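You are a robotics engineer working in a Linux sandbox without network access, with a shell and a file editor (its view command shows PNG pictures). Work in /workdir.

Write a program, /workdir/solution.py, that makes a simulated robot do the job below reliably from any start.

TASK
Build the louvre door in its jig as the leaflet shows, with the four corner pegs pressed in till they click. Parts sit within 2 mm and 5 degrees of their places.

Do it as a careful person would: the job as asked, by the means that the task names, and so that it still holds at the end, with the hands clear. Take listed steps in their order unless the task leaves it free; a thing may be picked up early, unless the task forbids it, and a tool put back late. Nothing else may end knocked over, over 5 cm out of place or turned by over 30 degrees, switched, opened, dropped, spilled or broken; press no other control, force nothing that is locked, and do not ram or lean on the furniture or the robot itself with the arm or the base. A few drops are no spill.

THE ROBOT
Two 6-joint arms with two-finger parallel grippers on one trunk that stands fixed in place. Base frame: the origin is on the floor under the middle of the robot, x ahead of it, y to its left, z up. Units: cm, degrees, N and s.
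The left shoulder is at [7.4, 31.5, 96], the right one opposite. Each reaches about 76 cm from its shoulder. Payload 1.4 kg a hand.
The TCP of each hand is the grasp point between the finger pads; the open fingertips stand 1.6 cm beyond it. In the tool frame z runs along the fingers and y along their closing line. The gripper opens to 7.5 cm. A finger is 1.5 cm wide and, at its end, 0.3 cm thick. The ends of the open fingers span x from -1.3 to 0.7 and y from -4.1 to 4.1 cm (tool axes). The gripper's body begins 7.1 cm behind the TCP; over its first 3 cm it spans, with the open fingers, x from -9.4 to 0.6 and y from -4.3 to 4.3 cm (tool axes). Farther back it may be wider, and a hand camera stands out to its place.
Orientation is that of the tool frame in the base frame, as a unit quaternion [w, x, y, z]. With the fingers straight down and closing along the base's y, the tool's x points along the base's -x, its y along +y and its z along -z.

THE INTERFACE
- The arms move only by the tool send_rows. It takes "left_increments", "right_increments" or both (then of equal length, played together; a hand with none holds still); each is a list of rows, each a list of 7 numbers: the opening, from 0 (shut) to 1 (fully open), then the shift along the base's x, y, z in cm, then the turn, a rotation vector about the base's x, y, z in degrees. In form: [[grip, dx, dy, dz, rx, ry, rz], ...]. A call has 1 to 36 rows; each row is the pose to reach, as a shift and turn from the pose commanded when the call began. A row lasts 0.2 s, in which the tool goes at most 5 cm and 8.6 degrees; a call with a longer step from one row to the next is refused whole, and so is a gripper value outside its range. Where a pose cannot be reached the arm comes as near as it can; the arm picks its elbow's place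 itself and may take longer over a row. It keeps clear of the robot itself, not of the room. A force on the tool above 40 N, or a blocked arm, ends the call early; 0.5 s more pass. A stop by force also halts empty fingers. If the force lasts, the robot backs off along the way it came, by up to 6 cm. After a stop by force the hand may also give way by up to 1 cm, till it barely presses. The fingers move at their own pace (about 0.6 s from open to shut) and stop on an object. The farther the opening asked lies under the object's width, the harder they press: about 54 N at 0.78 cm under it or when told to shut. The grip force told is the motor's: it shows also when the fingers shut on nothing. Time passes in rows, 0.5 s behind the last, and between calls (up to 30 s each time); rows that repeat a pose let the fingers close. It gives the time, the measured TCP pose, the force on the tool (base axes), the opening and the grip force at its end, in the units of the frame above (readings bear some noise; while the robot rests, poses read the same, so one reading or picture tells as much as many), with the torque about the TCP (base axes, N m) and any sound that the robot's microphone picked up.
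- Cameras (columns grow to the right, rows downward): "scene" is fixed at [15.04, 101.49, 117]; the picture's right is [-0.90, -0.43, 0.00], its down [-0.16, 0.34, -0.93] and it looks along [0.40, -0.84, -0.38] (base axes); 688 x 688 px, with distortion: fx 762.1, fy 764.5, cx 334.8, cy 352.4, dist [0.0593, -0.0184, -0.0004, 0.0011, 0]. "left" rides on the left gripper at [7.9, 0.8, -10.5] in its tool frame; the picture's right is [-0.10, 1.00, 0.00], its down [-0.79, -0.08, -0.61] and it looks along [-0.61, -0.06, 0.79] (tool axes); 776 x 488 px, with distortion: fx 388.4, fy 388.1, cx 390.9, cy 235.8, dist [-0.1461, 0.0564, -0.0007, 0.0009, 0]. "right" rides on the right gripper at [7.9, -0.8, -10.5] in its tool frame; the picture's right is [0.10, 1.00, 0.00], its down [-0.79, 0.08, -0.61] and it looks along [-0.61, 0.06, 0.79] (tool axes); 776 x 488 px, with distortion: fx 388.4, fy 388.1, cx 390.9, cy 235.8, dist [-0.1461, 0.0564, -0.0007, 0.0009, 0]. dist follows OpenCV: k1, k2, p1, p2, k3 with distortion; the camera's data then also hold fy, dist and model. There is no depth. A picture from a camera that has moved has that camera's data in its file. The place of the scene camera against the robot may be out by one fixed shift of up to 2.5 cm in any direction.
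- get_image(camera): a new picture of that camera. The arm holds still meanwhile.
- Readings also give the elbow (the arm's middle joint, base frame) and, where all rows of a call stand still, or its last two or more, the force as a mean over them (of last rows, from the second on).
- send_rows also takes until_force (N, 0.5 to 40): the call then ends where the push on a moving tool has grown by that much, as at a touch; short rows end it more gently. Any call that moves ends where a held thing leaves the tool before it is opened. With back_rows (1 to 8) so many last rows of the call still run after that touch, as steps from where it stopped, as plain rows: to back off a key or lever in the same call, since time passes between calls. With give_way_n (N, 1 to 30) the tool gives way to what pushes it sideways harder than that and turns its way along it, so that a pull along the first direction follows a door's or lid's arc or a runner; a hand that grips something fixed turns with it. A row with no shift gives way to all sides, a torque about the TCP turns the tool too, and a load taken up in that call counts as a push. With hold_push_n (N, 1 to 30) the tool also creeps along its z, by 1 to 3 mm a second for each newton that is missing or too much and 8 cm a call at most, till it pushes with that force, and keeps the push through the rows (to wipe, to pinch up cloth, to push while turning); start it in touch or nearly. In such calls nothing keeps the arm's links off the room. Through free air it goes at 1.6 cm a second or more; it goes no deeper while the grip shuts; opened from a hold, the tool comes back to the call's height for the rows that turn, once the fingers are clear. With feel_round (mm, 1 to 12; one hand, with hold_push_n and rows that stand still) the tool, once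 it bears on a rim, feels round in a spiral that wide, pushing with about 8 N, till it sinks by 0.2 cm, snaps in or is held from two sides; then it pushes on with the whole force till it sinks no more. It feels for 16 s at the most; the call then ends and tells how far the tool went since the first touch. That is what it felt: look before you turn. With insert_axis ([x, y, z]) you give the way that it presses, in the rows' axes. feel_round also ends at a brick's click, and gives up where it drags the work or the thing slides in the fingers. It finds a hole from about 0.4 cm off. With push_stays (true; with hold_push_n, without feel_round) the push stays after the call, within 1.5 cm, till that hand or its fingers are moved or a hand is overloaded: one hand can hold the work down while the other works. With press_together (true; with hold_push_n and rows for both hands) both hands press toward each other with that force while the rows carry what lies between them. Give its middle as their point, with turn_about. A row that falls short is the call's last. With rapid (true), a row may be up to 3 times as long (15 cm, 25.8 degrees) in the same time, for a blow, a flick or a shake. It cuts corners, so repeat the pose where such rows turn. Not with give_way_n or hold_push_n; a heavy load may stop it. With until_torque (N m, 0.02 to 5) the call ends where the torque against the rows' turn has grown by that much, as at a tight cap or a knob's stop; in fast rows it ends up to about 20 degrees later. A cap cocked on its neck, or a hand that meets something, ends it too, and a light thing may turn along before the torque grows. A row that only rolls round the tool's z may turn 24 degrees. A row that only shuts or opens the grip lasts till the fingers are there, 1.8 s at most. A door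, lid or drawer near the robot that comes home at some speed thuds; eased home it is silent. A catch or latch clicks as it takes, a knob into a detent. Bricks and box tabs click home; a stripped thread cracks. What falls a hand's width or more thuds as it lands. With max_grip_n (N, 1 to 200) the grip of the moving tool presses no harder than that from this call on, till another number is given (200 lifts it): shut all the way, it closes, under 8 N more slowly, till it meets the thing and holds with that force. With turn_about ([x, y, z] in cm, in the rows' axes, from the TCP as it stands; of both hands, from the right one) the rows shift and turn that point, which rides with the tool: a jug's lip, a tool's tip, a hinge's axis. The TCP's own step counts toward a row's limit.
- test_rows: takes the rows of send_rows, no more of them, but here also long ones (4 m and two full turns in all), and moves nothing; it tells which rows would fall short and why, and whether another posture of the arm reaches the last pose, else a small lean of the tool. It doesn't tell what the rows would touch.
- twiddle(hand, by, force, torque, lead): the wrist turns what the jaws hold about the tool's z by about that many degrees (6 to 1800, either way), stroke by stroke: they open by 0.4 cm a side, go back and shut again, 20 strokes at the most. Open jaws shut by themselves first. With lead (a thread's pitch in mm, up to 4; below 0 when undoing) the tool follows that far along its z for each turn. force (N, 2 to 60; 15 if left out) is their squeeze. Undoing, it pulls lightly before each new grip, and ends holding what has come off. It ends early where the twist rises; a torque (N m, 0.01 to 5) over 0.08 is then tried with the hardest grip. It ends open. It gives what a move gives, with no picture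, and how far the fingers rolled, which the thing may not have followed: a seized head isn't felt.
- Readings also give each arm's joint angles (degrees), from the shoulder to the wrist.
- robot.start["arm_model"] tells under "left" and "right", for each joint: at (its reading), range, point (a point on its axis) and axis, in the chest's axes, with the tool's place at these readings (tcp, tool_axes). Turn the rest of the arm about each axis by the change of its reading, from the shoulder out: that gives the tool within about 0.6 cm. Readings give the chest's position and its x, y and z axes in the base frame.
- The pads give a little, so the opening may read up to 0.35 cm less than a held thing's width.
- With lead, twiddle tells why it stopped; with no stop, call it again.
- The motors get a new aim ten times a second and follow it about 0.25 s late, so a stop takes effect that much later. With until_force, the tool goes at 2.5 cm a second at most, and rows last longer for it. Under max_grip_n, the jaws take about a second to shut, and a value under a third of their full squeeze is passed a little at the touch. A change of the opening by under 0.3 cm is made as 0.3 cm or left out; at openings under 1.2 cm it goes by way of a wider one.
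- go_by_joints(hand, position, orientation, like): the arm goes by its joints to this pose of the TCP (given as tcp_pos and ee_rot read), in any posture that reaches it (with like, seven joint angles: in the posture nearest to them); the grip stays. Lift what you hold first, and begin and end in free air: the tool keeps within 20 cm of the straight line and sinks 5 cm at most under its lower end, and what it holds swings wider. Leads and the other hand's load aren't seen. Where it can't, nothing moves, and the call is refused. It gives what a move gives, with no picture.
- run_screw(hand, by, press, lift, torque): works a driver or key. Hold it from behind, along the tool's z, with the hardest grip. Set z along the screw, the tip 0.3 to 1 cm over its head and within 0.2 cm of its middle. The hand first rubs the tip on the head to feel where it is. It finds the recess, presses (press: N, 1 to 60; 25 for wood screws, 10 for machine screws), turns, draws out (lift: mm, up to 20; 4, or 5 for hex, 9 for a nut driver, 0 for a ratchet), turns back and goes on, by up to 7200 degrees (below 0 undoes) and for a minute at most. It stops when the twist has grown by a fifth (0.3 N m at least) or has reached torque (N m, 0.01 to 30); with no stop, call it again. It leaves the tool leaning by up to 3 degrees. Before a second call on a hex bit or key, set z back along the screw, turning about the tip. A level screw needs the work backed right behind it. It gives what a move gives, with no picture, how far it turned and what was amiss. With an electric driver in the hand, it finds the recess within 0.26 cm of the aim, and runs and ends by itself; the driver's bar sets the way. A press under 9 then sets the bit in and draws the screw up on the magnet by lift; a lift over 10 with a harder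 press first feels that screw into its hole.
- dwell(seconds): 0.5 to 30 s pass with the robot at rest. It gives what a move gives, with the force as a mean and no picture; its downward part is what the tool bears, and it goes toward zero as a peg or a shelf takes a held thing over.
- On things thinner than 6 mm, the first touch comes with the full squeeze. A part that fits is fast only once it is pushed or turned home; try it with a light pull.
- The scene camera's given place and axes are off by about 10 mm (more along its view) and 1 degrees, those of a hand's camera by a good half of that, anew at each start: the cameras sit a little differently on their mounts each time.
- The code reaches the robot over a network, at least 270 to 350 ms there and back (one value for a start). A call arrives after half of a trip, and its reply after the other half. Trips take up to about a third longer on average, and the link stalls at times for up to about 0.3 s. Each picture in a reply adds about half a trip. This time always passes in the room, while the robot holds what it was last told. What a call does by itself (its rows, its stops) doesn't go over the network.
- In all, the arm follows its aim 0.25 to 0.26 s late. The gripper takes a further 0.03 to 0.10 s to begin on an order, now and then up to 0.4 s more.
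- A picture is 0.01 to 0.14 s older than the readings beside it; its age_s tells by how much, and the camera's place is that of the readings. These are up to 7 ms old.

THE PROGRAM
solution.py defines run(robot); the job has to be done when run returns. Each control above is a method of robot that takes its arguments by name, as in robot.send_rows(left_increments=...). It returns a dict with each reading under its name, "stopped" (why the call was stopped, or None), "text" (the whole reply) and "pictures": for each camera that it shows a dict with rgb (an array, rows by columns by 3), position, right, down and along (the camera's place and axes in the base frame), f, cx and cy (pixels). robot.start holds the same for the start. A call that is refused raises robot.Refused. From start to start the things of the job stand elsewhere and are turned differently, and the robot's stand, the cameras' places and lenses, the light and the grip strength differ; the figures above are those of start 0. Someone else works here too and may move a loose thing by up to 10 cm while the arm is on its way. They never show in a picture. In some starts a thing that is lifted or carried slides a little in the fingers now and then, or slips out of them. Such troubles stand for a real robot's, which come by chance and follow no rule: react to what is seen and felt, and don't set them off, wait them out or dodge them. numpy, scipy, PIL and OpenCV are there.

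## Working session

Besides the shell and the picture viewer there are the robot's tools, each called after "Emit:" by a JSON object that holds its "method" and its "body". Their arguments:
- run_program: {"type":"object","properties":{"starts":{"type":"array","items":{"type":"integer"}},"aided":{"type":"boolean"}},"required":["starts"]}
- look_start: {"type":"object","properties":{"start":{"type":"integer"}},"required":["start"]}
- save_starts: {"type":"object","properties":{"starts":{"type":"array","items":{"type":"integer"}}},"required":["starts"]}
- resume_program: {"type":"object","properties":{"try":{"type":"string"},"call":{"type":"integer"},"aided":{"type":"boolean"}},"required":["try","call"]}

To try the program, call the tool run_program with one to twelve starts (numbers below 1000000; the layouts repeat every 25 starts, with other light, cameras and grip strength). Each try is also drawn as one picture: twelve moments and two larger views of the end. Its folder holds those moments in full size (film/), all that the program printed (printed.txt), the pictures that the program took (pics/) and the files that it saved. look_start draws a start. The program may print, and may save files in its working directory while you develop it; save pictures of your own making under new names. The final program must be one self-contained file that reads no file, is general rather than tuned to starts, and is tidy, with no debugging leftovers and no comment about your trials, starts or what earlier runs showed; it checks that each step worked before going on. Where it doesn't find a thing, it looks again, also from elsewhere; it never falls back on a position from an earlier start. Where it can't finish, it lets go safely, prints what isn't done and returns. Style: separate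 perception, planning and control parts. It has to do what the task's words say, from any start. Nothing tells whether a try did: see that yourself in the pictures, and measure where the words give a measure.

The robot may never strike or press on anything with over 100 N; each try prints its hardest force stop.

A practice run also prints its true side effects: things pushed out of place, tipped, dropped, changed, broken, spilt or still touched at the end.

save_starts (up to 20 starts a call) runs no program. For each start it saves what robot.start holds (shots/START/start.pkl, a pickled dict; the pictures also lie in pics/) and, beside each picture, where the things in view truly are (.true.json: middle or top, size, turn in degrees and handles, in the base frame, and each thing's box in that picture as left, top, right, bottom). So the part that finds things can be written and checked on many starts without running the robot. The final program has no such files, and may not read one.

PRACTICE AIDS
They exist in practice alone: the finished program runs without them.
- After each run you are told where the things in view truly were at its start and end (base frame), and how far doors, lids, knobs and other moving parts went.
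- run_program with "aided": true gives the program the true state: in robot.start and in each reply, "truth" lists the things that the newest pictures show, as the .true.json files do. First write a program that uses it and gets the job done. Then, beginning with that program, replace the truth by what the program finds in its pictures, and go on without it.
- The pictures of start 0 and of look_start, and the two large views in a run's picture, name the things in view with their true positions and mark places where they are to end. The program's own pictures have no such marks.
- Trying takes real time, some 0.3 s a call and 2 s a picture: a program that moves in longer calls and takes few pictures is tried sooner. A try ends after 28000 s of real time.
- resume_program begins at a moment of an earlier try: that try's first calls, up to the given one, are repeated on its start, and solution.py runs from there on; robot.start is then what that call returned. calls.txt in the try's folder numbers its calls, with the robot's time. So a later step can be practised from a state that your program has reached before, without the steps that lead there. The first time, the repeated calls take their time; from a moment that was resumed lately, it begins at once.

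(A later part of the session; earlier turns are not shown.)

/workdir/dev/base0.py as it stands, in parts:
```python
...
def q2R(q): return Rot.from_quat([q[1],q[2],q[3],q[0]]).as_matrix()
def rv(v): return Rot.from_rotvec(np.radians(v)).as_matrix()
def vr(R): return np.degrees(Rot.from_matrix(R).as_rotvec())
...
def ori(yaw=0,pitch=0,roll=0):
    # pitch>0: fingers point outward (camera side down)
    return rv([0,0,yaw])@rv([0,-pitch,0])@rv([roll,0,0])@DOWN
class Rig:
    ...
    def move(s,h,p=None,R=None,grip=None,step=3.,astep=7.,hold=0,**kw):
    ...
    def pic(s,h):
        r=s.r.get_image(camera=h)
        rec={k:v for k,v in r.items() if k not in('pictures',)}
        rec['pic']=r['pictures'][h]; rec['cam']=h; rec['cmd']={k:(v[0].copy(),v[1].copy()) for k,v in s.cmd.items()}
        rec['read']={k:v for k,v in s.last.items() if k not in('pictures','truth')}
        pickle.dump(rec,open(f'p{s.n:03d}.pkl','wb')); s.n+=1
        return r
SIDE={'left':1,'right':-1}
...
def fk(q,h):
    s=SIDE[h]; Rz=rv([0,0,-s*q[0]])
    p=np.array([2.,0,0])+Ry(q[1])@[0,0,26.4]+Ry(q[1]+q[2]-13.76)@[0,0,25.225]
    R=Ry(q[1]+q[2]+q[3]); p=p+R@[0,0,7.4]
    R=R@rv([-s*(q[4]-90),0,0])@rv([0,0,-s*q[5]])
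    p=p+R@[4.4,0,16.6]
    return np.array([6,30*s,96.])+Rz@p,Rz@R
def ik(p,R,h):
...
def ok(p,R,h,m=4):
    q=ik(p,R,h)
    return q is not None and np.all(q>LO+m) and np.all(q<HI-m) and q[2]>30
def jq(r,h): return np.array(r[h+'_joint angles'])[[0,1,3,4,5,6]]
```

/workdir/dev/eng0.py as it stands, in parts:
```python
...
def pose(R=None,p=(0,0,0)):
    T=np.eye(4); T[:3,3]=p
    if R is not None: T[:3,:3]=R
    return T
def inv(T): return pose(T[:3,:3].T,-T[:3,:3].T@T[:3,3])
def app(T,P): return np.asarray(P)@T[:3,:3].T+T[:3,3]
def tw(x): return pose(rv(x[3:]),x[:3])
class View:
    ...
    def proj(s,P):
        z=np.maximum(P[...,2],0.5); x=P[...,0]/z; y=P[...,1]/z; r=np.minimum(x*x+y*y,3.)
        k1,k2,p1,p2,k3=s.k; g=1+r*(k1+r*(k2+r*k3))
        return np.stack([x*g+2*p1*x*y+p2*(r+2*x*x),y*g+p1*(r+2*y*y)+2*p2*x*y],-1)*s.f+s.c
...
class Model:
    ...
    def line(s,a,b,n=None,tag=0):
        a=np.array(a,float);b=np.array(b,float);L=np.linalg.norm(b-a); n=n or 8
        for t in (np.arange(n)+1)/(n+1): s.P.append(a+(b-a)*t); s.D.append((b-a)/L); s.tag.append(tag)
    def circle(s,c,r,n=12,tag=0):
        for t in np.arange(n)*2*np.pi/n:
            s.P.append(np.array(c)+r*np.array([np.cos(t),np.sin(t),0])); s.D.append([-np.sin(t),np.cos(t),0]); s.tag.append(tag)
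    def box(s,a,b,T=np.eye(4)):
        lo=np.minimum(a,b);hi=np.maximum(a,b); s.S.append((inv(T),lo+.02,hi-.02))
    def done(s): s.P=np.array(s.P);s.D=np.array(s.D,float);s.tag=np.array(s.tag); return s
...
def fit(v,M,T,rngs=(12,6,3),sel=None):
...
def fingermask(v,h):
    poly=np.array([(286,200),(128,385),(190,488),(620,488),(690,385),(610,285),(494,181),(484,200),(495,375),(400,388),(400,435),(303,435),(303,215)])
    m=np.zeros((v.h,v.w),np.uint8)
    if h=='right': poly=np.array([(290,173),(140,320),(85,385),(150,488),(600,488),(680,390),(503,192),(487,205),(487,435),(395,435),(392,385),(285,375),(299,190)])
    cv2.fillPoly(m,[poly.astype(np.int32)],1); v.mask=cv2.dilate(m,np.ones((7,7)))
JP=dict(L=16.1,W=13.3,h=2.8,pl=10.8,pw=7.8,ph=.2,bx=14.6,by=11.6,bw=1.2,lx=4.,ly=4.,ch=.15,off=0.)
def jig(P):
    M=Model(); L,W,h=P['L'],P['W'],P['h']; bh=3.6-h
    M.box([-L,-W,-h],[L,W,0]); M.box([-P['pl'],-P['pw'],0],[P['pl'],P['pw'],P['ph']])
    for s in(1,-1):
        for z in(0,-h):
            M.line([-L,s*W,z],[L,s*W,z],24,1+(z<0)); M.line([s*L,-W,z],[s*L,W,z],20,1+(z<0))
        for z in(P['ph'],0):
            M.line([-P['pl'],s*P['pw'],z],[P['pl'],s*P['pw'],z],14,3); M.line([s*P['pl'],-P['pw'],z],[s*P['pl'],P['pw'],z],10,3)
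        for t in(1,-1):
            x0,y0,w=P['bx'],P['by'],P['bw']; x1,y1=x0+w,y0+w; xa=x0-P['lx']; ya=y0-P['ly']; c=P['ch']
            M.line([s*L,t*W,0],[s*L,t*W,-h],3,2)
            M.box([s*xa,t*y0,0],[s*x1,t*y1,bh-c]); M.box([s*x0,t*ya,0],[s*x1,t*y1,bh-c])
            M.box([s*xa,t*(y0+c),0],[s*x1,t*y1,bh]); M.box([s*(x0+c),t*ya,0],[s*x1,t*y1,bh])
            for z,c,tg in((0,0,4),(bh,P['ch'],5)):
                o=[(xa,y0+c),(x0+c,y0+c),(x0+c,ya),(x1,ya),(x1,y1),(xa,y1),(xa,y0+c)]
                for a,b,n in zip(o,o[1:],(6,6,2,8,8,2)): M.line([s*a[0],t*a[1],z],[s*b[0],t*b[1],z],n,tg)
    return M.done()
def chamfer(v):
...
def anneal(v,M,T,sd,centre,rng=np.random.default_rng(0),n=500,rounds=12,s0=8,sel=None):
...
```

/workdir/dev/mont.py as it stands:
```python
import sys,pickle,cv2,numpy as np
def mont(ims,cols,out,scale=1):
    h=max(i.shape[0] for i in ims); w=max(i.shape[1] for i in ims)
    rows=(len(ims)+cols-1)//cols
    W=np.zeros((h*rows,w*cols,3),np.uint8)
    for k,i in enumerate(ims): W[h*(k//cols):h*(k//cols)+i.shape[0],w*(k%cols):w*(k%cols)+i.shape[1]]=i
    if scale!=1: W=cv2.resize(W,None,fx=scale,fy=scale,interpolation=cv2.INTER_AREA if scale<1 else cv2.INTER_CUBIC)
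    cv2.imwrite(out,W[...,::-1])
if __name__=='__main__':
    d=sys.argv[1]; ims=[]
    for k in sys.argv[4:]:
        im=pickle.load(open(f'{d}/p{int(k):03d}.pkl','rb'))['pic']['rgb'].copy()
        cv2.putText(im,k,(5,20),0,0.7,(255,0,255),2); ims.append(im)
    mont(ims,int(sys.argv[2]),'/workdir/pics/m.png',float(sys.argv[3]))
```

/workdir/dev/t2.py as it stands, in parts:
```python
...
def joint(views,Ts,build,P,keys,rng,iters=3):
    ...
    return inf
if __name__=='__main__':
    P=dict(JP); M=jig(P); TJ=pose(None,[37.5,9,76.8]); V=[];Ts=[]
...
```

View /workdir/pics/m.png

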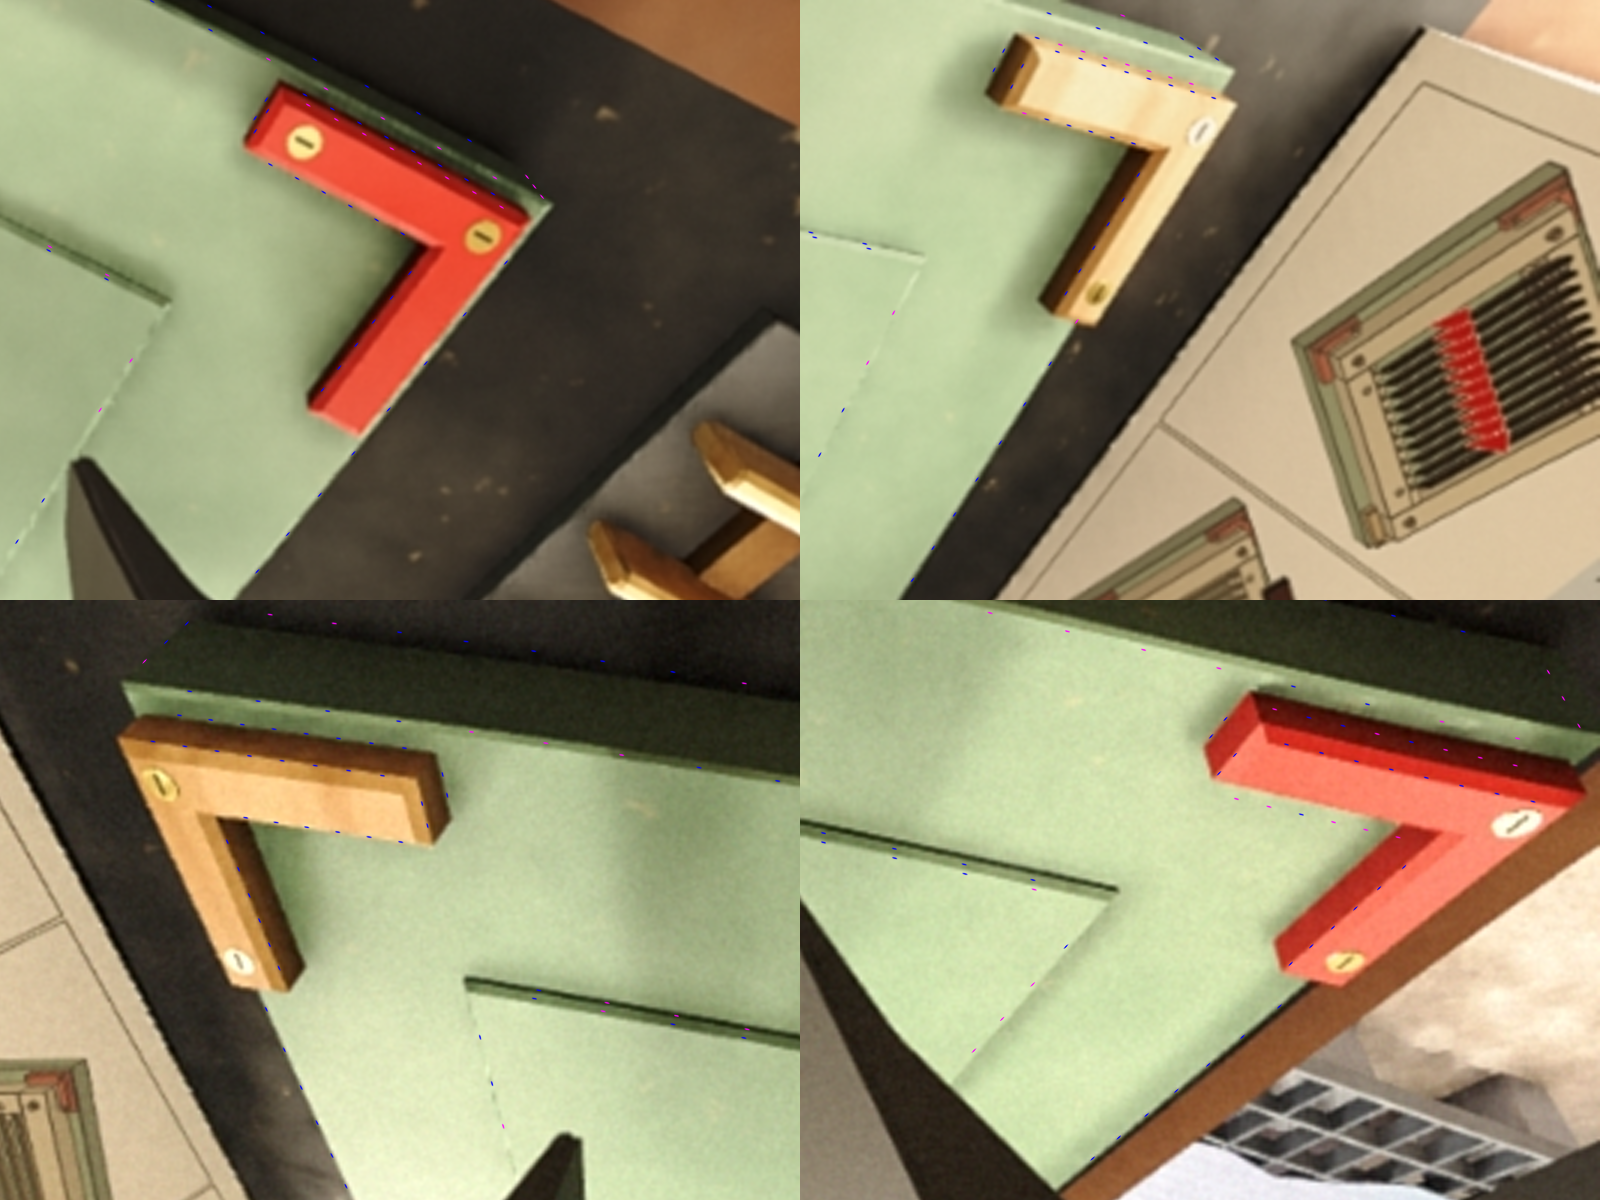

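```bash
cd /workdir; python3 - <<'E'
import re
s=open('dev/eng0.py').read()
a=s.index("            M.box([s*xa,t*y0,0]"); b=s.index("    return M.done()")
s=s[:a]+'''            M.box([s*xa,t*y0,0],[s*x1,t*y1,bh-c]); M.box([s*x0,t*ya,0],[s*x1,t*y1,bh-c])
            M.box([s*xa,t*(y0+c),0],[s*x1,t*y1,bh]); M.box([s*(x0+c),t*ya,0],[s*x1,t*y1,bh])
            for z,c,tg in((0,0,4),(bh,P['ch'],5),(bh-P['cz'],0,6)):
                o=[(xa,y0+c),(x0+c,y0+c),(x0+c,ya),(x1,ya),(x1,y1),(xa,y1),(xa,y0+c)]
                for a,b,n in zip(o,o[1:],(6,6,2,8,8,2)[:2 if tg==6 else 6]): M.line([s*a[0],t*a[1],z],[s*b[0],t*b[1],z],n,tg)
'''+s[b:]
s=s.replace("bh=3.6-h","bh=P['bh']")
s=s.replace("JP=dict(L=16.1,W=13.3,h=2.8,pl=10.8,pw=7.8,ph=.2,bx=14.6,by=11.6,bw=1.2,lx=4.,ly=4.,ch=.15,off=0.)","JP=dict(L=16.1,W=13.3,h=2.8,pl=10.75,pw=7.75,ph=.25,bx=14.6,by=11.6,bw=1.2,lx=4.25,ly=4.25,ch=.25,cz=.25,bh=.8,off=0.)")
open('dev/eng0.py','w').write(s)
E
cat > dev/t4.py <<'E'
import sys; sys.path.insert(0,'/workdir/dev')
from t2 import *
P=dict(JP); _,Ts=pickle.load(open('/workdir/dev/j.pkl','rb')); Ts=[t[0] for t in Ts]; V=[];D=[]
for k in range(83):
    d=pickle.load(open(f'/workdir/runs/005_start20/p{k:03d}.pkl','rb')); v=View(d['pic']); fingermask(v,d['cam']); V.append(v); D.append(d)
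S=list(range(26))+list(range(57,83))
Vs=[V[k] for k in S];Tt=[Ts[k] for k in S]
keys=[k for k in P if k not in('L','off')]
import io,contextlib
with contextlib.redirect_stdout(io.StringIO()): joint(Vs,Tt,jig,P,keys,3,8)
joint(Vs,Tt,jig,P,keys,2,1)
M=jig(P); TJ=pose(None,[37.5,9,76.8]); out=[]
for k,(v,T,d) in enumerate(zip(V,Ts,D)):
    T,f=fit(v,M,T,(4,3,2)); h=d['cam']; r=d['read']
    Tr=pose(q2R(r[h+'_ee_rot']),r[h+'_tcp_pos']); X=inv(Tr)@v.T
    if k in(0,1,2,57,58): print('mount',X[:3,3],X[:3,2])
    Tc=TJ@inv(T); Tt_=Tc@inv(X)
    out.append((h,jq(r,h),Tr,v.T,Tc,f['frac'],ik(*d['cmd'][h],h)))
    if k<12 or 26<=k<42 or k>76: print(k,h[0],jq(r,h).round(0),'dp',Tt_[:3,3]-Tr[:3,3],'dr',vr(Tt_[:3,:3]@Tr[:3,:3].T),round(f['frac'],2))
pickle.dump(out,open('/workdir/dev/err.pkl','wb'))
E
python3 dev/t4.py | sed 's/np.float64//g'
```

```text
{'W': (13.303), 'h': (2.63), 'pl': (10.75), 'pw': (7.742), 'ph': (0.249), 'bx': (14.586), 'by': (11.588), 'bw': (1.232), 'lx': (4.217), 'ly': (4.244), 'ch': (0.243), 'cz': (0.145), 'bh': (0.921)} frac 0.8 rms 0.38
mount [  7.88   0.89 -10.38] [-0.61 -0.06  0.79]
0 l [ 25.  -4. 126.  46.  76.  57.] dp [-0.58 -0.05  0.31] dr [ 2.49 -3.26 -4.59] 0.75
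mount [  8.05   0.78 -10.39] [-0.61 -0.06  0.79]
1 l [ 15.  -1. 120.  49.  77. -65.] dp [ 0.25 -0.17  0.8 ] dr [ 1.5  -3.1  -5.09] 0.78
mount [  8.03   0.81 -10.37] [-0.61 -0.06  0.79]
2 l [ 44.  19. 106.  49. 106.   2.] dp [-0.08 -0.18  0.8 ] dr [ 2.24 -1.78 -4.98] 0.88
3 l [32. 29. 92. 56. 86. 52.] dp [-0.27 -0.2   0.54] dr [ 2.02 -1.77 -5.72] 0.78
4 l [34. 29. 92. 67. 91. 52.] dp [-0.3  -0.14  0.67] dr [ 1.   -1.47 -5.64] 0.89
5 l [ 45.  34.  89.  68. 103.  56.] dp [-0.01 -0.31  0.67] dr [ 1.27 -0.33 -5.53] 0.8
6 l [ 29.  34.  82.  68.  90. -66.] dp [ 0.56 -0.62  0.74] dr [ 0.13 -1.43 -5.9 ] 0.88
7 l [29. 26. 91. 64. 85. 42.] dp [-0.11 -0.    0.57] dr [ 1.35 -1.67 -5.71] 0.86
8 l [ 49.  30.  94.  62. 107.  63.] dp [-0.16 -0.33  0.64] dr [ 2.07 -0.43 -5.28] 0.84
9 l [ 54.  27.  87.  74. 109.  41.] dp [-0.37 -0.31  0.69] dr [ 1.87 -0.94 -5.5 ] 0.74
10 l [ 26.  -5. 131.  38.  82. -51.] dp [ 0.22 -0.11  0.78] dr [ 1.65 -3.22 -4.99] 0.76
11 l [35. 33. 75. 77. 83. 51.] dp [-0.29 -0.1   0.55] dr [ 0.9  -2.28 -5.72] 0.92
26 l [33. 33. 88. 53. 90.  3.] dp [-0.09 -0.04  0.69] dr [ 1.56 -2.32 -5.59] 0.85
27 l [33. 33. 88. 53. 91.  3.] dp [-0.08 -0.03  0.71] dr [ 1.55 -2.27 -5.54] 0.86
28 l [34. 33. 88. 54. 91.  3.] dp [-0.05  0.02  0.7 ] dr [ 1.48 -2.24 -5.5 ] 0.87
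29 l [34. 34. 88. 54. 91.  3.] dp [-0.    0.06  0.7 ] dr [ 1.4  -2.19 -5.42] 0.86
30 l [34. 34. 88. 54. 91.  4.] dp [-0.01  0.06  0.68] dr [ 1.35 -2.15 -5.44] 0.86
31 l [34. 34. 88. 54. 91.  4.] dp [0.03 0.08 0.69] dr [ 1.31 -2.15 -5.38] 0.85
32 l [34. 34. 89. 54. 91.  4.] dp [0.03 0.09 0.68] dr [ 1.29 -2.11 -5.41] 0.85
33 l [34. 34. 89. 54. 91.  4.] dp [0.02 0.06 0.66] dr [ 1.25 -2.08 -5.47] 0.87
34 l [34. 34. 89. 55. 91.  4.] dp [-0.08 -0.01  0.65] dr [ 1.36 -2.02 -5.63] 0.87
35 l [34. 34. 89. 54. 91.  4.] dp [-0.05 -0.    0.67] dr [ 1.37 -2.11 -5.56] 0.88
36 l [34. 34. 89. 54. 91.  4.] dp [-0.08 -0.04  0.66] dr [ 1.4  -2.1  -5.61] 0.87
37 l [34. 34. 88. 54. 91.  4.] dp [-0.06 -0.06  0.66] dr [ 1.4  -2.12 -5.64] 0.87
38 l [34. 34. 88. 54. 91.  4.] dp [-0.11 -0.04  0.64] dr [ 1.49 -2.14 -5.6 ] 0.86
39 l [34. 34. 88. 54. 90.  3.] dp [-0.11 -0.02  0.66] dr [ 1.51 -2.19 -5.58] 0.87
40 l [33. 34. 88. 54. 91.  3.] dp [-0.1  -0.04  0.67] dr [ 1.48 -2.18 -5.62] 0.88
41 l [32. 34. 88. 53. 90.  3.] dp [ 0.06 -0.13  0.56] dr [ 1.47 -2.25 -5.59] 0.76
mount [  7.88  -0.8  -10.48] [-0.61  0.06  0.79]
mount [  7.88  -0.75 -10.51] [-0.61  0.06  0.79]
77 r [ 36.   6. 128.  18.  71. -35.] dp [ 0.41 -0.23  0.11] dr [-1.48 -0.8   0.4 ] 0.73
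78 r [ 24.  37.  80.  64.  58. -69.] dp [0.38 0.17 0.21] dr [-0.78 -0.58  0.97] 0.72
79 r [ 41.  14. 123.  11.  78. -37.] dp [ 0.44 -0.51  0.03] dr [-1.39 -0.91  0.67] 0.69
80 r [51. 50. 57. 70. 93. 71.] dp [ 0.52 -0.81 -0.12] dr [-2.54 -0.81  0.94] 0.88
81 r [ 46.  18. 114.  19.  85. -40.] dp [ 0.35 -0.34  0.07] dr [-1.53 -0.83  0.96] 0.72
82 r [ 42.  30.  83.  53.  82. -45.] dp [ 0.4  -0.04  0.16] dr [-1.49 -0.58  1.02] 0.68
```

```bash
cd /workdir; cat > dev/t5.py <<'E'
import sys; sys.path.insert(0,'/workdir/dev')
from eng0 import *
from scipy.optimize import least_squares
np.set_printoptions(precision=2,suppress=True,linewidth=200)
D=pickle.load(open('/workdir/dev/err.pkl','rb'))
st=pickle.load(open('/workdir/shots/20/start.pkl','rb'))
def FK(q,h): p,R=fk(q,h); return pose(R,p)
def grav(q,h):
    # torque per joint of a unit mass 12 cm behind the TCP
    f=lambda q:app(FK(q,h),[-4.4,0,-12])[2]
    return np.array([(f(q+np.eye(6)[k]*.01)-f(q))/np.radians(.01) for k in range(6)])/30
for h in('left','right'):
    X=inv(pose(q2R(st[h+'_ee_rot']),st[h+'_tcp_pos']))@View(st['pictures'][h]).T
    d=[x for x in D if x[0]==h]
    Q=[ik((x[3]@inv(X))[:3,3],(x[3]@inv(X))[:3,:3],h) for x in d]
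    G=[grav(q,h) for q in Q]
    S=[np.clip((x[6]-q)/.2,-1,1) for x,q in zip(d,Q)]
    S2=[np.zeros(6)]+[np.sign(b[6]-a[6]) for a,b in zip(d,d[1:])]
    n=26
    for name,use in(('mount',[0]),('off+mount',[0,1]),('+base',[0,1,5]),('+grav',[0,1,2]),('+back',[0,1,2,3]),('+scale',[0,1,2,3,4]),('all',[0,1,2,3,4,5])):
        def res(x,m=n):
            p=np.zeros((6,6)); p[use]=x.reshape(-1,6); r=[]
            for k in range(m):
                T=tw(p[5]*.2)@FK(Q[k]+p[1]+p[2]*G[k]+p[3]*S2[k]+p[4]*(Q[k]-[0,20,100,50,90,0])/50,h)@X@tw(p[0])
                A=T@inv(X);B=d[k][4]@inv(X)
                r+= [*(A[:3,3]-B[:3,3])/.05,*vr(A[:3,:3]@B[:3,:3].T)/.2]
            return np.r_[r,x/np.tile([2,2,2,2,2,2],len(use))]
        r=least_squares(res,np.zeros(6*len(use)),loss='soft_l1')
        e=r.fun[:6*n].reshape(-1,6)*[.05,.05,.05,.2,.2,.2]
        print(h,name,'rms',np.sqrt((e**2).mean(0)),'med',np.median(np.abs(e),0)*1.48)
        if name in('off+mount','+back','all'): print(r.x.reshape(-1,6))
E
python3 dev/t5.py
```

```text
left mount rms [0.3  0.27 0.15 1.1  0.63 0.28] med [0.4  0.25 0.2  1.02 0.73 0.22]
left off+mount rms [0.18 0.09 0.05 0.21 0.31 0.21] med [0.15 0.09 0.06 0.29 0.28 0.25]
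[[ 0.21  0.15 -0.43 -0.34 -0.54  2.15]
 [ 1.28 -0.46  0.09 -0.44  1.31 -2.34]]
left +base rms [0.13 0.08 0.04 0.15 0.19 0.18] med [0.09 0.07 0.03 0.17 0.18 0.21]
left +grav rms [0.16 0.08 0.05 0.18 0.34 0.21] med [0.16 0.09 0.05 0.27 0.26 0.24]
left +back rms [0.15 0.06 0.05 0.2  0.32 0.14] med [0.17 0.08 0.06 0.25 0.25 0.09]
[[ 0.23  0.05 -0.42 -0.38 -0.5   2.18]
 [ 1.31 -0.91 -0.18 -0.22  1.3  -2.3 ]
 [-0.   -0.47 -0.01 -2.1   0.2  -0.  ]
 [-0.16 -0.    0.02 -0.01 -0.08  0.01]]
left +scale rms [0.12 0.07 0.05 0.25 0.24 0.13] med [0.12 0.09 0.04 0.29 0.25 0.1 ]
left all rms [0.12 0.05 0.03 0.12 0.17 0.12] med [0.06 0.03 0.02 0.12 0.16 0.07]
[[ 0.41 -0.08 -0.41 -0.57 -0.78  2.08]
 [ 0.34 -1.21 -0.3   0.06  1.18 -3.04]
 [-0.   -0.86  0.14 -2.07 -0.02  0.  ]
 [-0.14 -0.02 -0.02 -0.03 -0.03  0.01]
 [-0.06  0.16  0.41  0.19 -0.33 -0.02]
 [ 0.82 -1.04 -0.94  1.02 -1.52 -0.58]]
right mount rms [0.35 0.24 0.12 0.9  1.08 0.33] med [0.39 0.3  0.12 1.25 1.43 0.22]
right off+mount rms [0.1  0.16 0.12 0.15 0.13 0.21] med [0.09 0.09 0.15 0.13 0.14 0.16]
[[-0.27  0.12  0.2  -0.59  0.1  -0.8 ]
 [-0.12  0.4  -0.51  1.28  1.38 -0.75]]
right +base rms [0.07 0.08 0.04 0.13 0.1  0.14] med [0.07 0.07 0.04 0.12 0.13 0.2 ]
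right +grav rms [0.07 0.12 0.11 0.17 0.14 0.2 ] med [0.06 0.08 0.1  0.14 0.16 0.17]
right +back rms [0.06 0.09 0.11 0.14 0.1  0.17] med [0.05 0.1  0.08 0.14 0.11 0.16]
[[-0.27  0.07  0.12 -0.62  0.11 -0.78]
 [-0.09 -0.03 -3.5   1.38  1.41 -0.74]
 [-0.   -0.52 -2.81 -1.75  1.76  0.  ]
 [-0.14  0.08  0.14  0.05 -0.07 -0.07]]
right +scale rms [0.06 0.08 0.11 0.14 0.09 0.17] med [0.05 0.09 0.08 0.15 0.07 0.15]
right all rms [0.05 0.06 0.05 0.11 0.07 0.09] med [0.04 0.07 0.01 0.08 0.06 0.06]
[[-0.25  0.07  0.04 -0.67  0.05 -0.62]
 [ 0.02 -0.37 -0.32  0.95  0.69 -0.58]
 [-0.   -0.28 -0.84 -1.11  0.    0.  ]
 [-0.11 -0.01  0.02 -0.02 -0.06 -0.07]
 [-0.12  0.12 -0.16 -0.19 -0.21  0.03]
 [ 8.64 -1.96 -1.55 -1.68 -4.02  0.96]]
```

```bash
cd /workdir; python3 - <<'E'
import pickle,cv2,numpy as np,sys
sys.path.insert(0,'dev')
from mont import mont
g=lambda k:pickle.load(open(f'runs/004_start20/p{k:03d}.pkl','rb'))['pic']['rgb']
z=lambda im,s:cv2.resize(im,None,fx=s,fy=s,interpolation=cv2.INTER_CUBIC)
mont([z(g(8)[0:170,150:550],4),z(g(7)[50:240,20:420],4)],1,'pics/m.png',1)
E
```

```text
(no output)
```

View /workdir/pics/m.png

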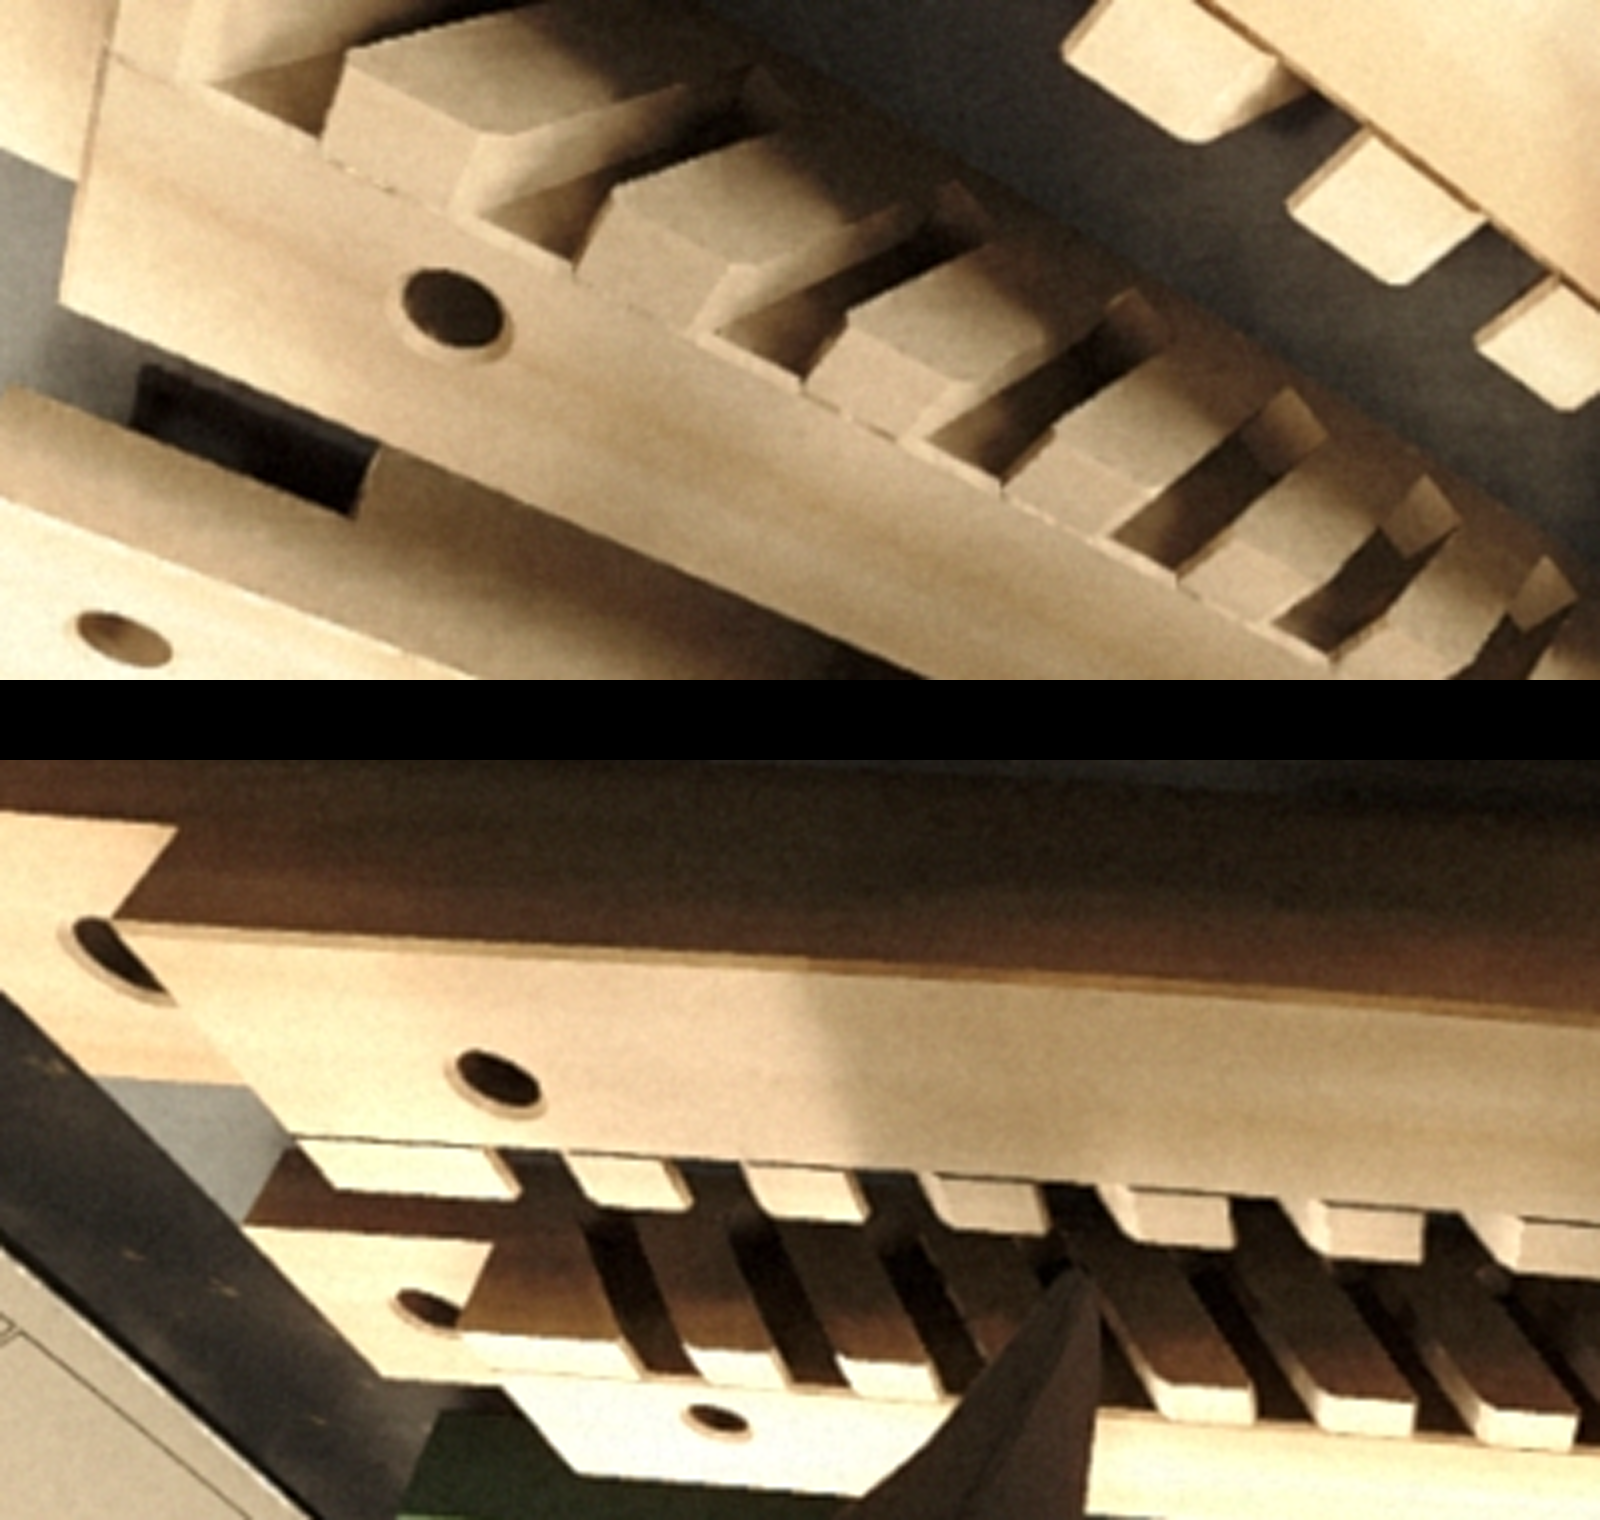

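```bash
cd /workdir; cat > dev/t6.py <<'E'
import sys; sys.path.insert(0,'/workdir/dev')
from t2 import *
from scipy.optimize import least_squares
D=pickle.load(open('/workdir/dev/err.pkl','rb'))
st=pickle.load(open('/workdir/shots/20/start.pkl','rb'))
def FK(q,h): p,R=fk(q,h); return pose(R,p)
CAL={}
for h in('left','right'):
    X=inv(pose(q2R(st[h+'_ee_rot']),st[h+'_tcp_pos']))@View(st['pictures'][h]).T
    d=[x for x in D if x[0]==h][:26]
    Q=[ik((x[3]@inv(X))[:3,3],(x[3]@inv(X))[:3,:3],h) for x in d]
    def res(x):
        p=x.reshape(-1,6); r=[]
        for k in range(26):
            A=tw(p[2]*.2)@FK(Q[k]+p[1],h)@X@tw(p[0])@inv(X);B=d[k][4]@inv(X)
            r+= [*(A[:3,3]-B[:3,3])/.05,*vr(A[:3,:3]@B[:3,:3].T)/.2]
        return np.r_[r,x/2]
    CAL[h]=(X,least_squares(res,np.zeros(18),loss='soft_l1').x.reshape(-1,6))
def load(run,k):
    d=pickle.load(open(f'/workdir/runs/{run}/p{k:03d}.pkl','rb')); v=View(d['pic']); h=d['cam']; fingermask(v,h)
    X,p=CAL[h]; A=v.T@inv(X); v.Tc=tw(p[2]*.2)@FK(ik(A[:3,3],A[:3,:3],h)+p[1],h)@X@tw(p[0]); return v
SP=dict(L=14.5,W=1.8,H=2.8,lx=10.9,lz=1.4,px=12.7,pr=.55,dx=8.5,dy=.45,dr=.42,ty=-.9,py=0.)
def stile(P,s):
    M=Model(); L,W,H,lx,lz=[P[k] for k in('L','W','H','lx','lz')]
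    M.box([-L,-W,0],[L,W,lz]); M.box([-lx,s*P['ty'],0],[lx,s*W,H])
    M.line([-lx,s*W,H],[lx,s*W,H],20)
    for t in(1,-1):
        M.line([-L,t*W,0],[L,t*W,0],16)
        M.line([t*L,-W,lz],[t*L,W,lz],5);M.line([t*L,-W,0],[t*L,W,0],5);M.line([t*lx,-W,H],[t*lx,W,H],5);M.line([t*lx,-W,lz],[t*lx,W,lz],5)
        for u in(1,-1): M.line([t*lx,u*W,lz],[t*L,u*W,lz],5); M.line([t*L,u*W,0],[t*L,u*W,lz],2); M.line([t*lx,u*W,H],[t*lx,u*W,lz],2)
        M.circle([t*P['px'],s*P['py'],lz],P['pr']); M.circle([t*P['dx'],s*P['dy'],H],P['dr'])
    return M.done()
RP=dict(L=11.5,W=1.8,H=2.8,lx=7.9,lz=1.4,px=9.7,pr=.55)
def rail(P):
    M=Model(); L,W,H,lx,lz=[P[k] for k in('L','W','H','lx','lz')]
    M.box([-L,-W,lz],[L,W,H]); M.box([-lx,-W,0],[lx,W,H])
    for t in(1,-1):
        M.line([-L,t*W,H],[L,t*W,H],20); M.line([-lx,t*W,0],[lx,t*W,0],12)
        M.line([t*L,-W,lz],[t*L,W,lz],5);M.line([t*L,-W,H],[t*L,W,H],5);M.line([t*lx,-W,0],[t*lx,W,0],4)
        for u in(1,-1): M.line([t*lx,u*W,lz],[t*L,u*W,lz],5); M.line([t*L,u*W,H],[t*L,u*W,lz],2); M.line([t*lx,u*W,0],[t*lx,u*W,lz],2)
        M.circle([t*P['px'],0,H],P['pr'])
    return M.done()
def rect(v,T,o,a,b,nx,ny,s):
    u,w=np.meshgrid(np.arange(int(nx*s))/s,np.arange(int(ny*s))/s)
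    Pp=np.array(o)+u[...,None]*np.array(a)+w[...,None]*np.array(b)
    uv=v.proj(app(T,Pp)).astype(np.float32); return cv2.remap(v.rgb,uv[...,0],uv[...,1],cv2.INTER_CUBIC)
if __name__=='__main__':
    V={k:load('004_start20',k) for k in(2,3,4,5,6,7,8,9,10)}
    R2=rv([0,0,2]); TS=pose(R2,[37.2,-17.5,74.9]); TR=pose(R2,[37.4,-24.1,74.9])
    ks=[2,3,4,5,6,7,8,9]; Vs=[V[k] for k in ks]
    P=dict(SP); M=stile(P,-1); sd=np.array([.2,.2,.2,.5,.5,.5]); c=np.array([0,0,13.])
    Ts=[anneal(v,M,inv(v.Tc)@TS,sd,c,s0=4) for v in Vs]
    keys=[k for k in P if k not in('L','ty')]
    import io,contextlib
    with contextlib.redirect_stdout(io.StringIO()): joint(Vs,Ts,lambda P:stile(P,-1),P,keys,8,8);joint(Vs,Ts,lambda P:stile(P,-1),P,keys,4,5)
    inf=joint(Vs,Ts,lambda P:stile(P,-1),P,keys,3,1); print([round(f['frac'],2) for f in inf])
    for v,T in zip(Vs,Ts): print((v.Tc@T)[:3,3],vr((v.Tc@T)[:3,:3]))
    Q=dict(RP); M=rail(Q); Tr=[anneal(v,M,inv(v.Tc)@TR,sd,c,s0=4) for v in Vs]
    keys=[k for k in Q if k not in('L',)]
    with contextlib.redirect_stdout(io.StringIO()): joint(Vs,Tr,rail,Q,keys,6,8)
    joint(Vs,Tr,rail,Q,keys,3,2)
    pickle.dump((P,Ts,Q,Tr),open('/workdir/dev/s.pkl','wb'))
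    def grid(im,s,x0):
        for x in range(int(x0),20):
            cv2.line(im,(int((x-x0)*s),0),(int((x-x0)*s),8),(0,0,255),1); cv2.putText(im,str(x),(int((x-x0)*s)+2,20),0,.45,(0,0,255),1)
        for y in range(5): cv2.line(im,(0,int(y*s)),(10,int(y*s)),(0,0,255),1)
        return im
    ims=[grid(rect(Vs[j],Ts[j],[-11,2,2.8],[1,0,0],[0,-1,0],22,4,75),75,-11) for j in(3,5,6)]
    ims.append(grid(rect(Vs[6],Ts[6],[-11,1.8,3],[1,0,0],[0,0,-1],22,3.3,75),75,-11))
    mont(ims,1,'/workdir/pics/m.png',1)
E
python3 dev/t6.py | sed 's/np.float64//g'
```

```text
{'W': (1.79), 'H': (2.758), 'lx': (10.856), 'lz': (1.395), 'px': (12.631), 'pr': (0.489), 'dx': (8.587), 'dy': (0.656), 'dr': (0.39), 'py': (0.054)} frac 0.69 rms 0.39
[(0.77), (0.7), (0.54), (0.6), (0.76), (0.74), (0.68), (0.76)]
[ 36.9  -17.69  75.31] [0.82 0.73 1.79]
[ 37.26 -17.64  74.85] [ 1.74 -0.51  2.01]
[ 37.09 -17.49  75.09] [ 2.31 -0.31  2.49]
[ 38.44 -17.7   74.21] [-0.88 -1.02  1.64]
[ 37.09 -17.83  75.15] [-0.07 -0.05  1.69]
[ 37.11 -17.66  75.09] [0.55 0.1  1.92]
[ 37.08 -17.81  75.18] [-1.04 -0.32  2.2 ]
[ 36.93 -18.67  76.42] [ 2.64 -0.81  1.3 ]
{'W': (1.808), 'H': (2.593), 'lx': (7.87), 'lz': (1.233), 'px': (9.673), 'pr': (0.501)} frac 0.96 rms 0.27
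{'W': (1.808), 'H': (2.596), 'lx': (7.87), 'lz': (1.234), 'px': (9.672), 'pr': (0.501)} frac 0.95 rms 0.27
```

View /workdir/pics/m.png

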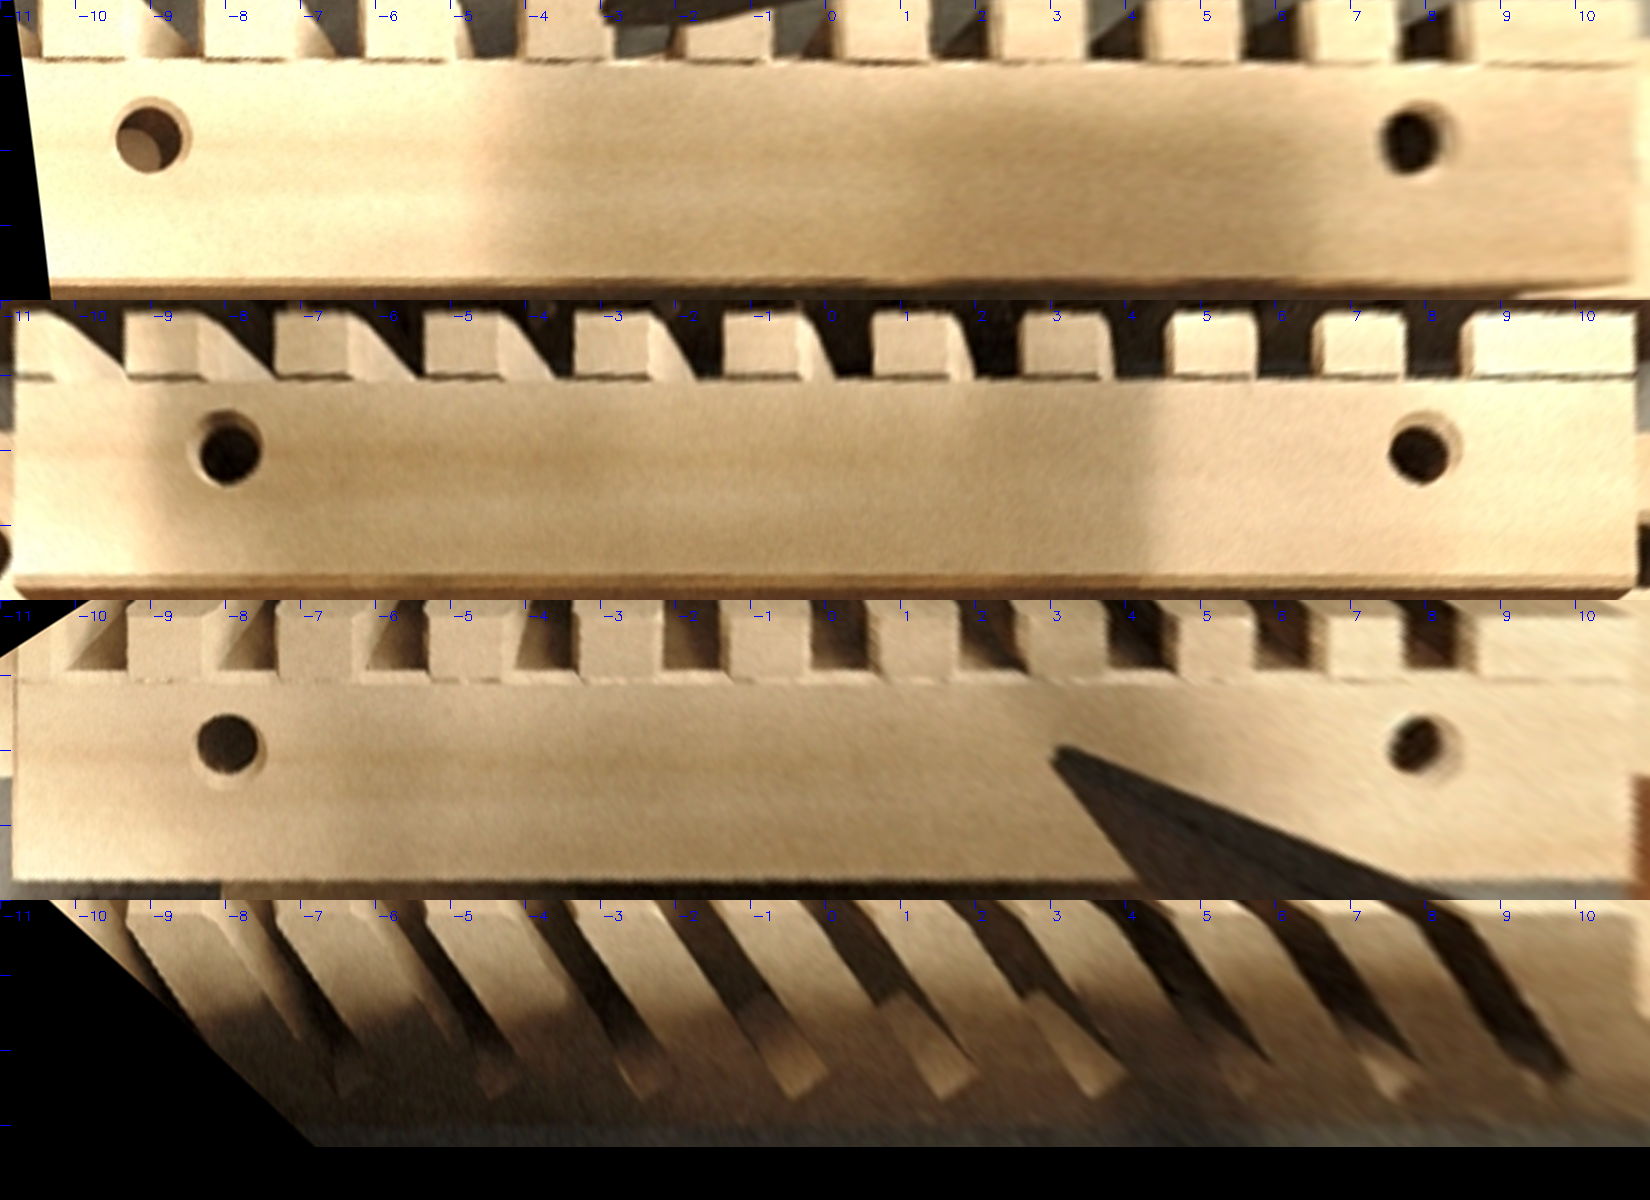

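```bash
cd /workdir; cat dev/base0.py > solution.py; cat >> solution.py <<'E'
def run(robot):
    g=Rig(robot)
    def go(h,p,R,pic=True):
        if not ok(p,R,h): print('no',h,p,ik(p,R,h)); return
        q=ik(p,R,h); p0,R0=g.cmd[h]; q0=ik(p0,R0,h)
        n=int(max(1,np.ceil(np.abs(q-q0).max()/4))); rows=[]
        for k in range(1,n+1):
            p,R=fk(q0+(q-q0)*k/n,h); rows.append([g.grip[h],*(p-p0),*vr(R@R0.T)])
        g.last=r=robot.send_rows(**{h+'_increments':[[float(x) for x in w] for w in rows]}); g.cmd[h]=[p,R]
        if 'reach' in r['text'] or r['stopped']: print(r['text'])
        if pic: g.pic(h); print(g.n-1,h,p.round(1))
    go('right',[30,-25,92],ori(),False)
    for h in('left','right'):
        go(h,[41,4,81],ori(-30*SIDE[h],0))
        for o in(.66,.33,.1,0,1):
            r=g.move(h,grip=o); g.pic(h); print(g.n-1,o,r[h+'_gripper_width'],r[h+'_grasp_force'])
        go(h,[36,22*SIDE[h],92],ori(),False)
    # side views of the right gripper
    go('right',[34,-6,90],ori(0,0),False)
    go('left',[34,3,86],ori(-90,35))
    g.move('right',grip=0); g.pic('left')
    go('left',[34,5,95],ori(-90,40))
    go('left',[34,12,92],ori(-90,30),False)
    go('right',[34,-6,90],ori(90,0),False)
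    go('left',[34,8,87],ori(-90,35))
    go('left',[34,20,92],ori(-90,0),False)
    g.move('right',grip=1)
    go('right',[30,-36,80],ori(0,0)); go('right',[26,-38,78],ori(0,10)); go('right',[36,-42,82],ori(0,0))
    go('left',[28,54,82],ori(0,0)); go('left',[27,54,79],ori(0,20)); go('left',[34,54,81],ori(90,0)); go('left',[34,52,80],ori(90,25)); go('left',[38,53,80],ori(-60,20))
    go('left',[33,40,82],ori(0,0)); go('left',[36,33,82],ori(-90,0)); go('left',[29,35,80.5],ori(-90,10)); go('left',[23,36,80.5],ori(0,15)); go('left',[40,26,82],ori(90,0))
E
```

```text
(no output)
```

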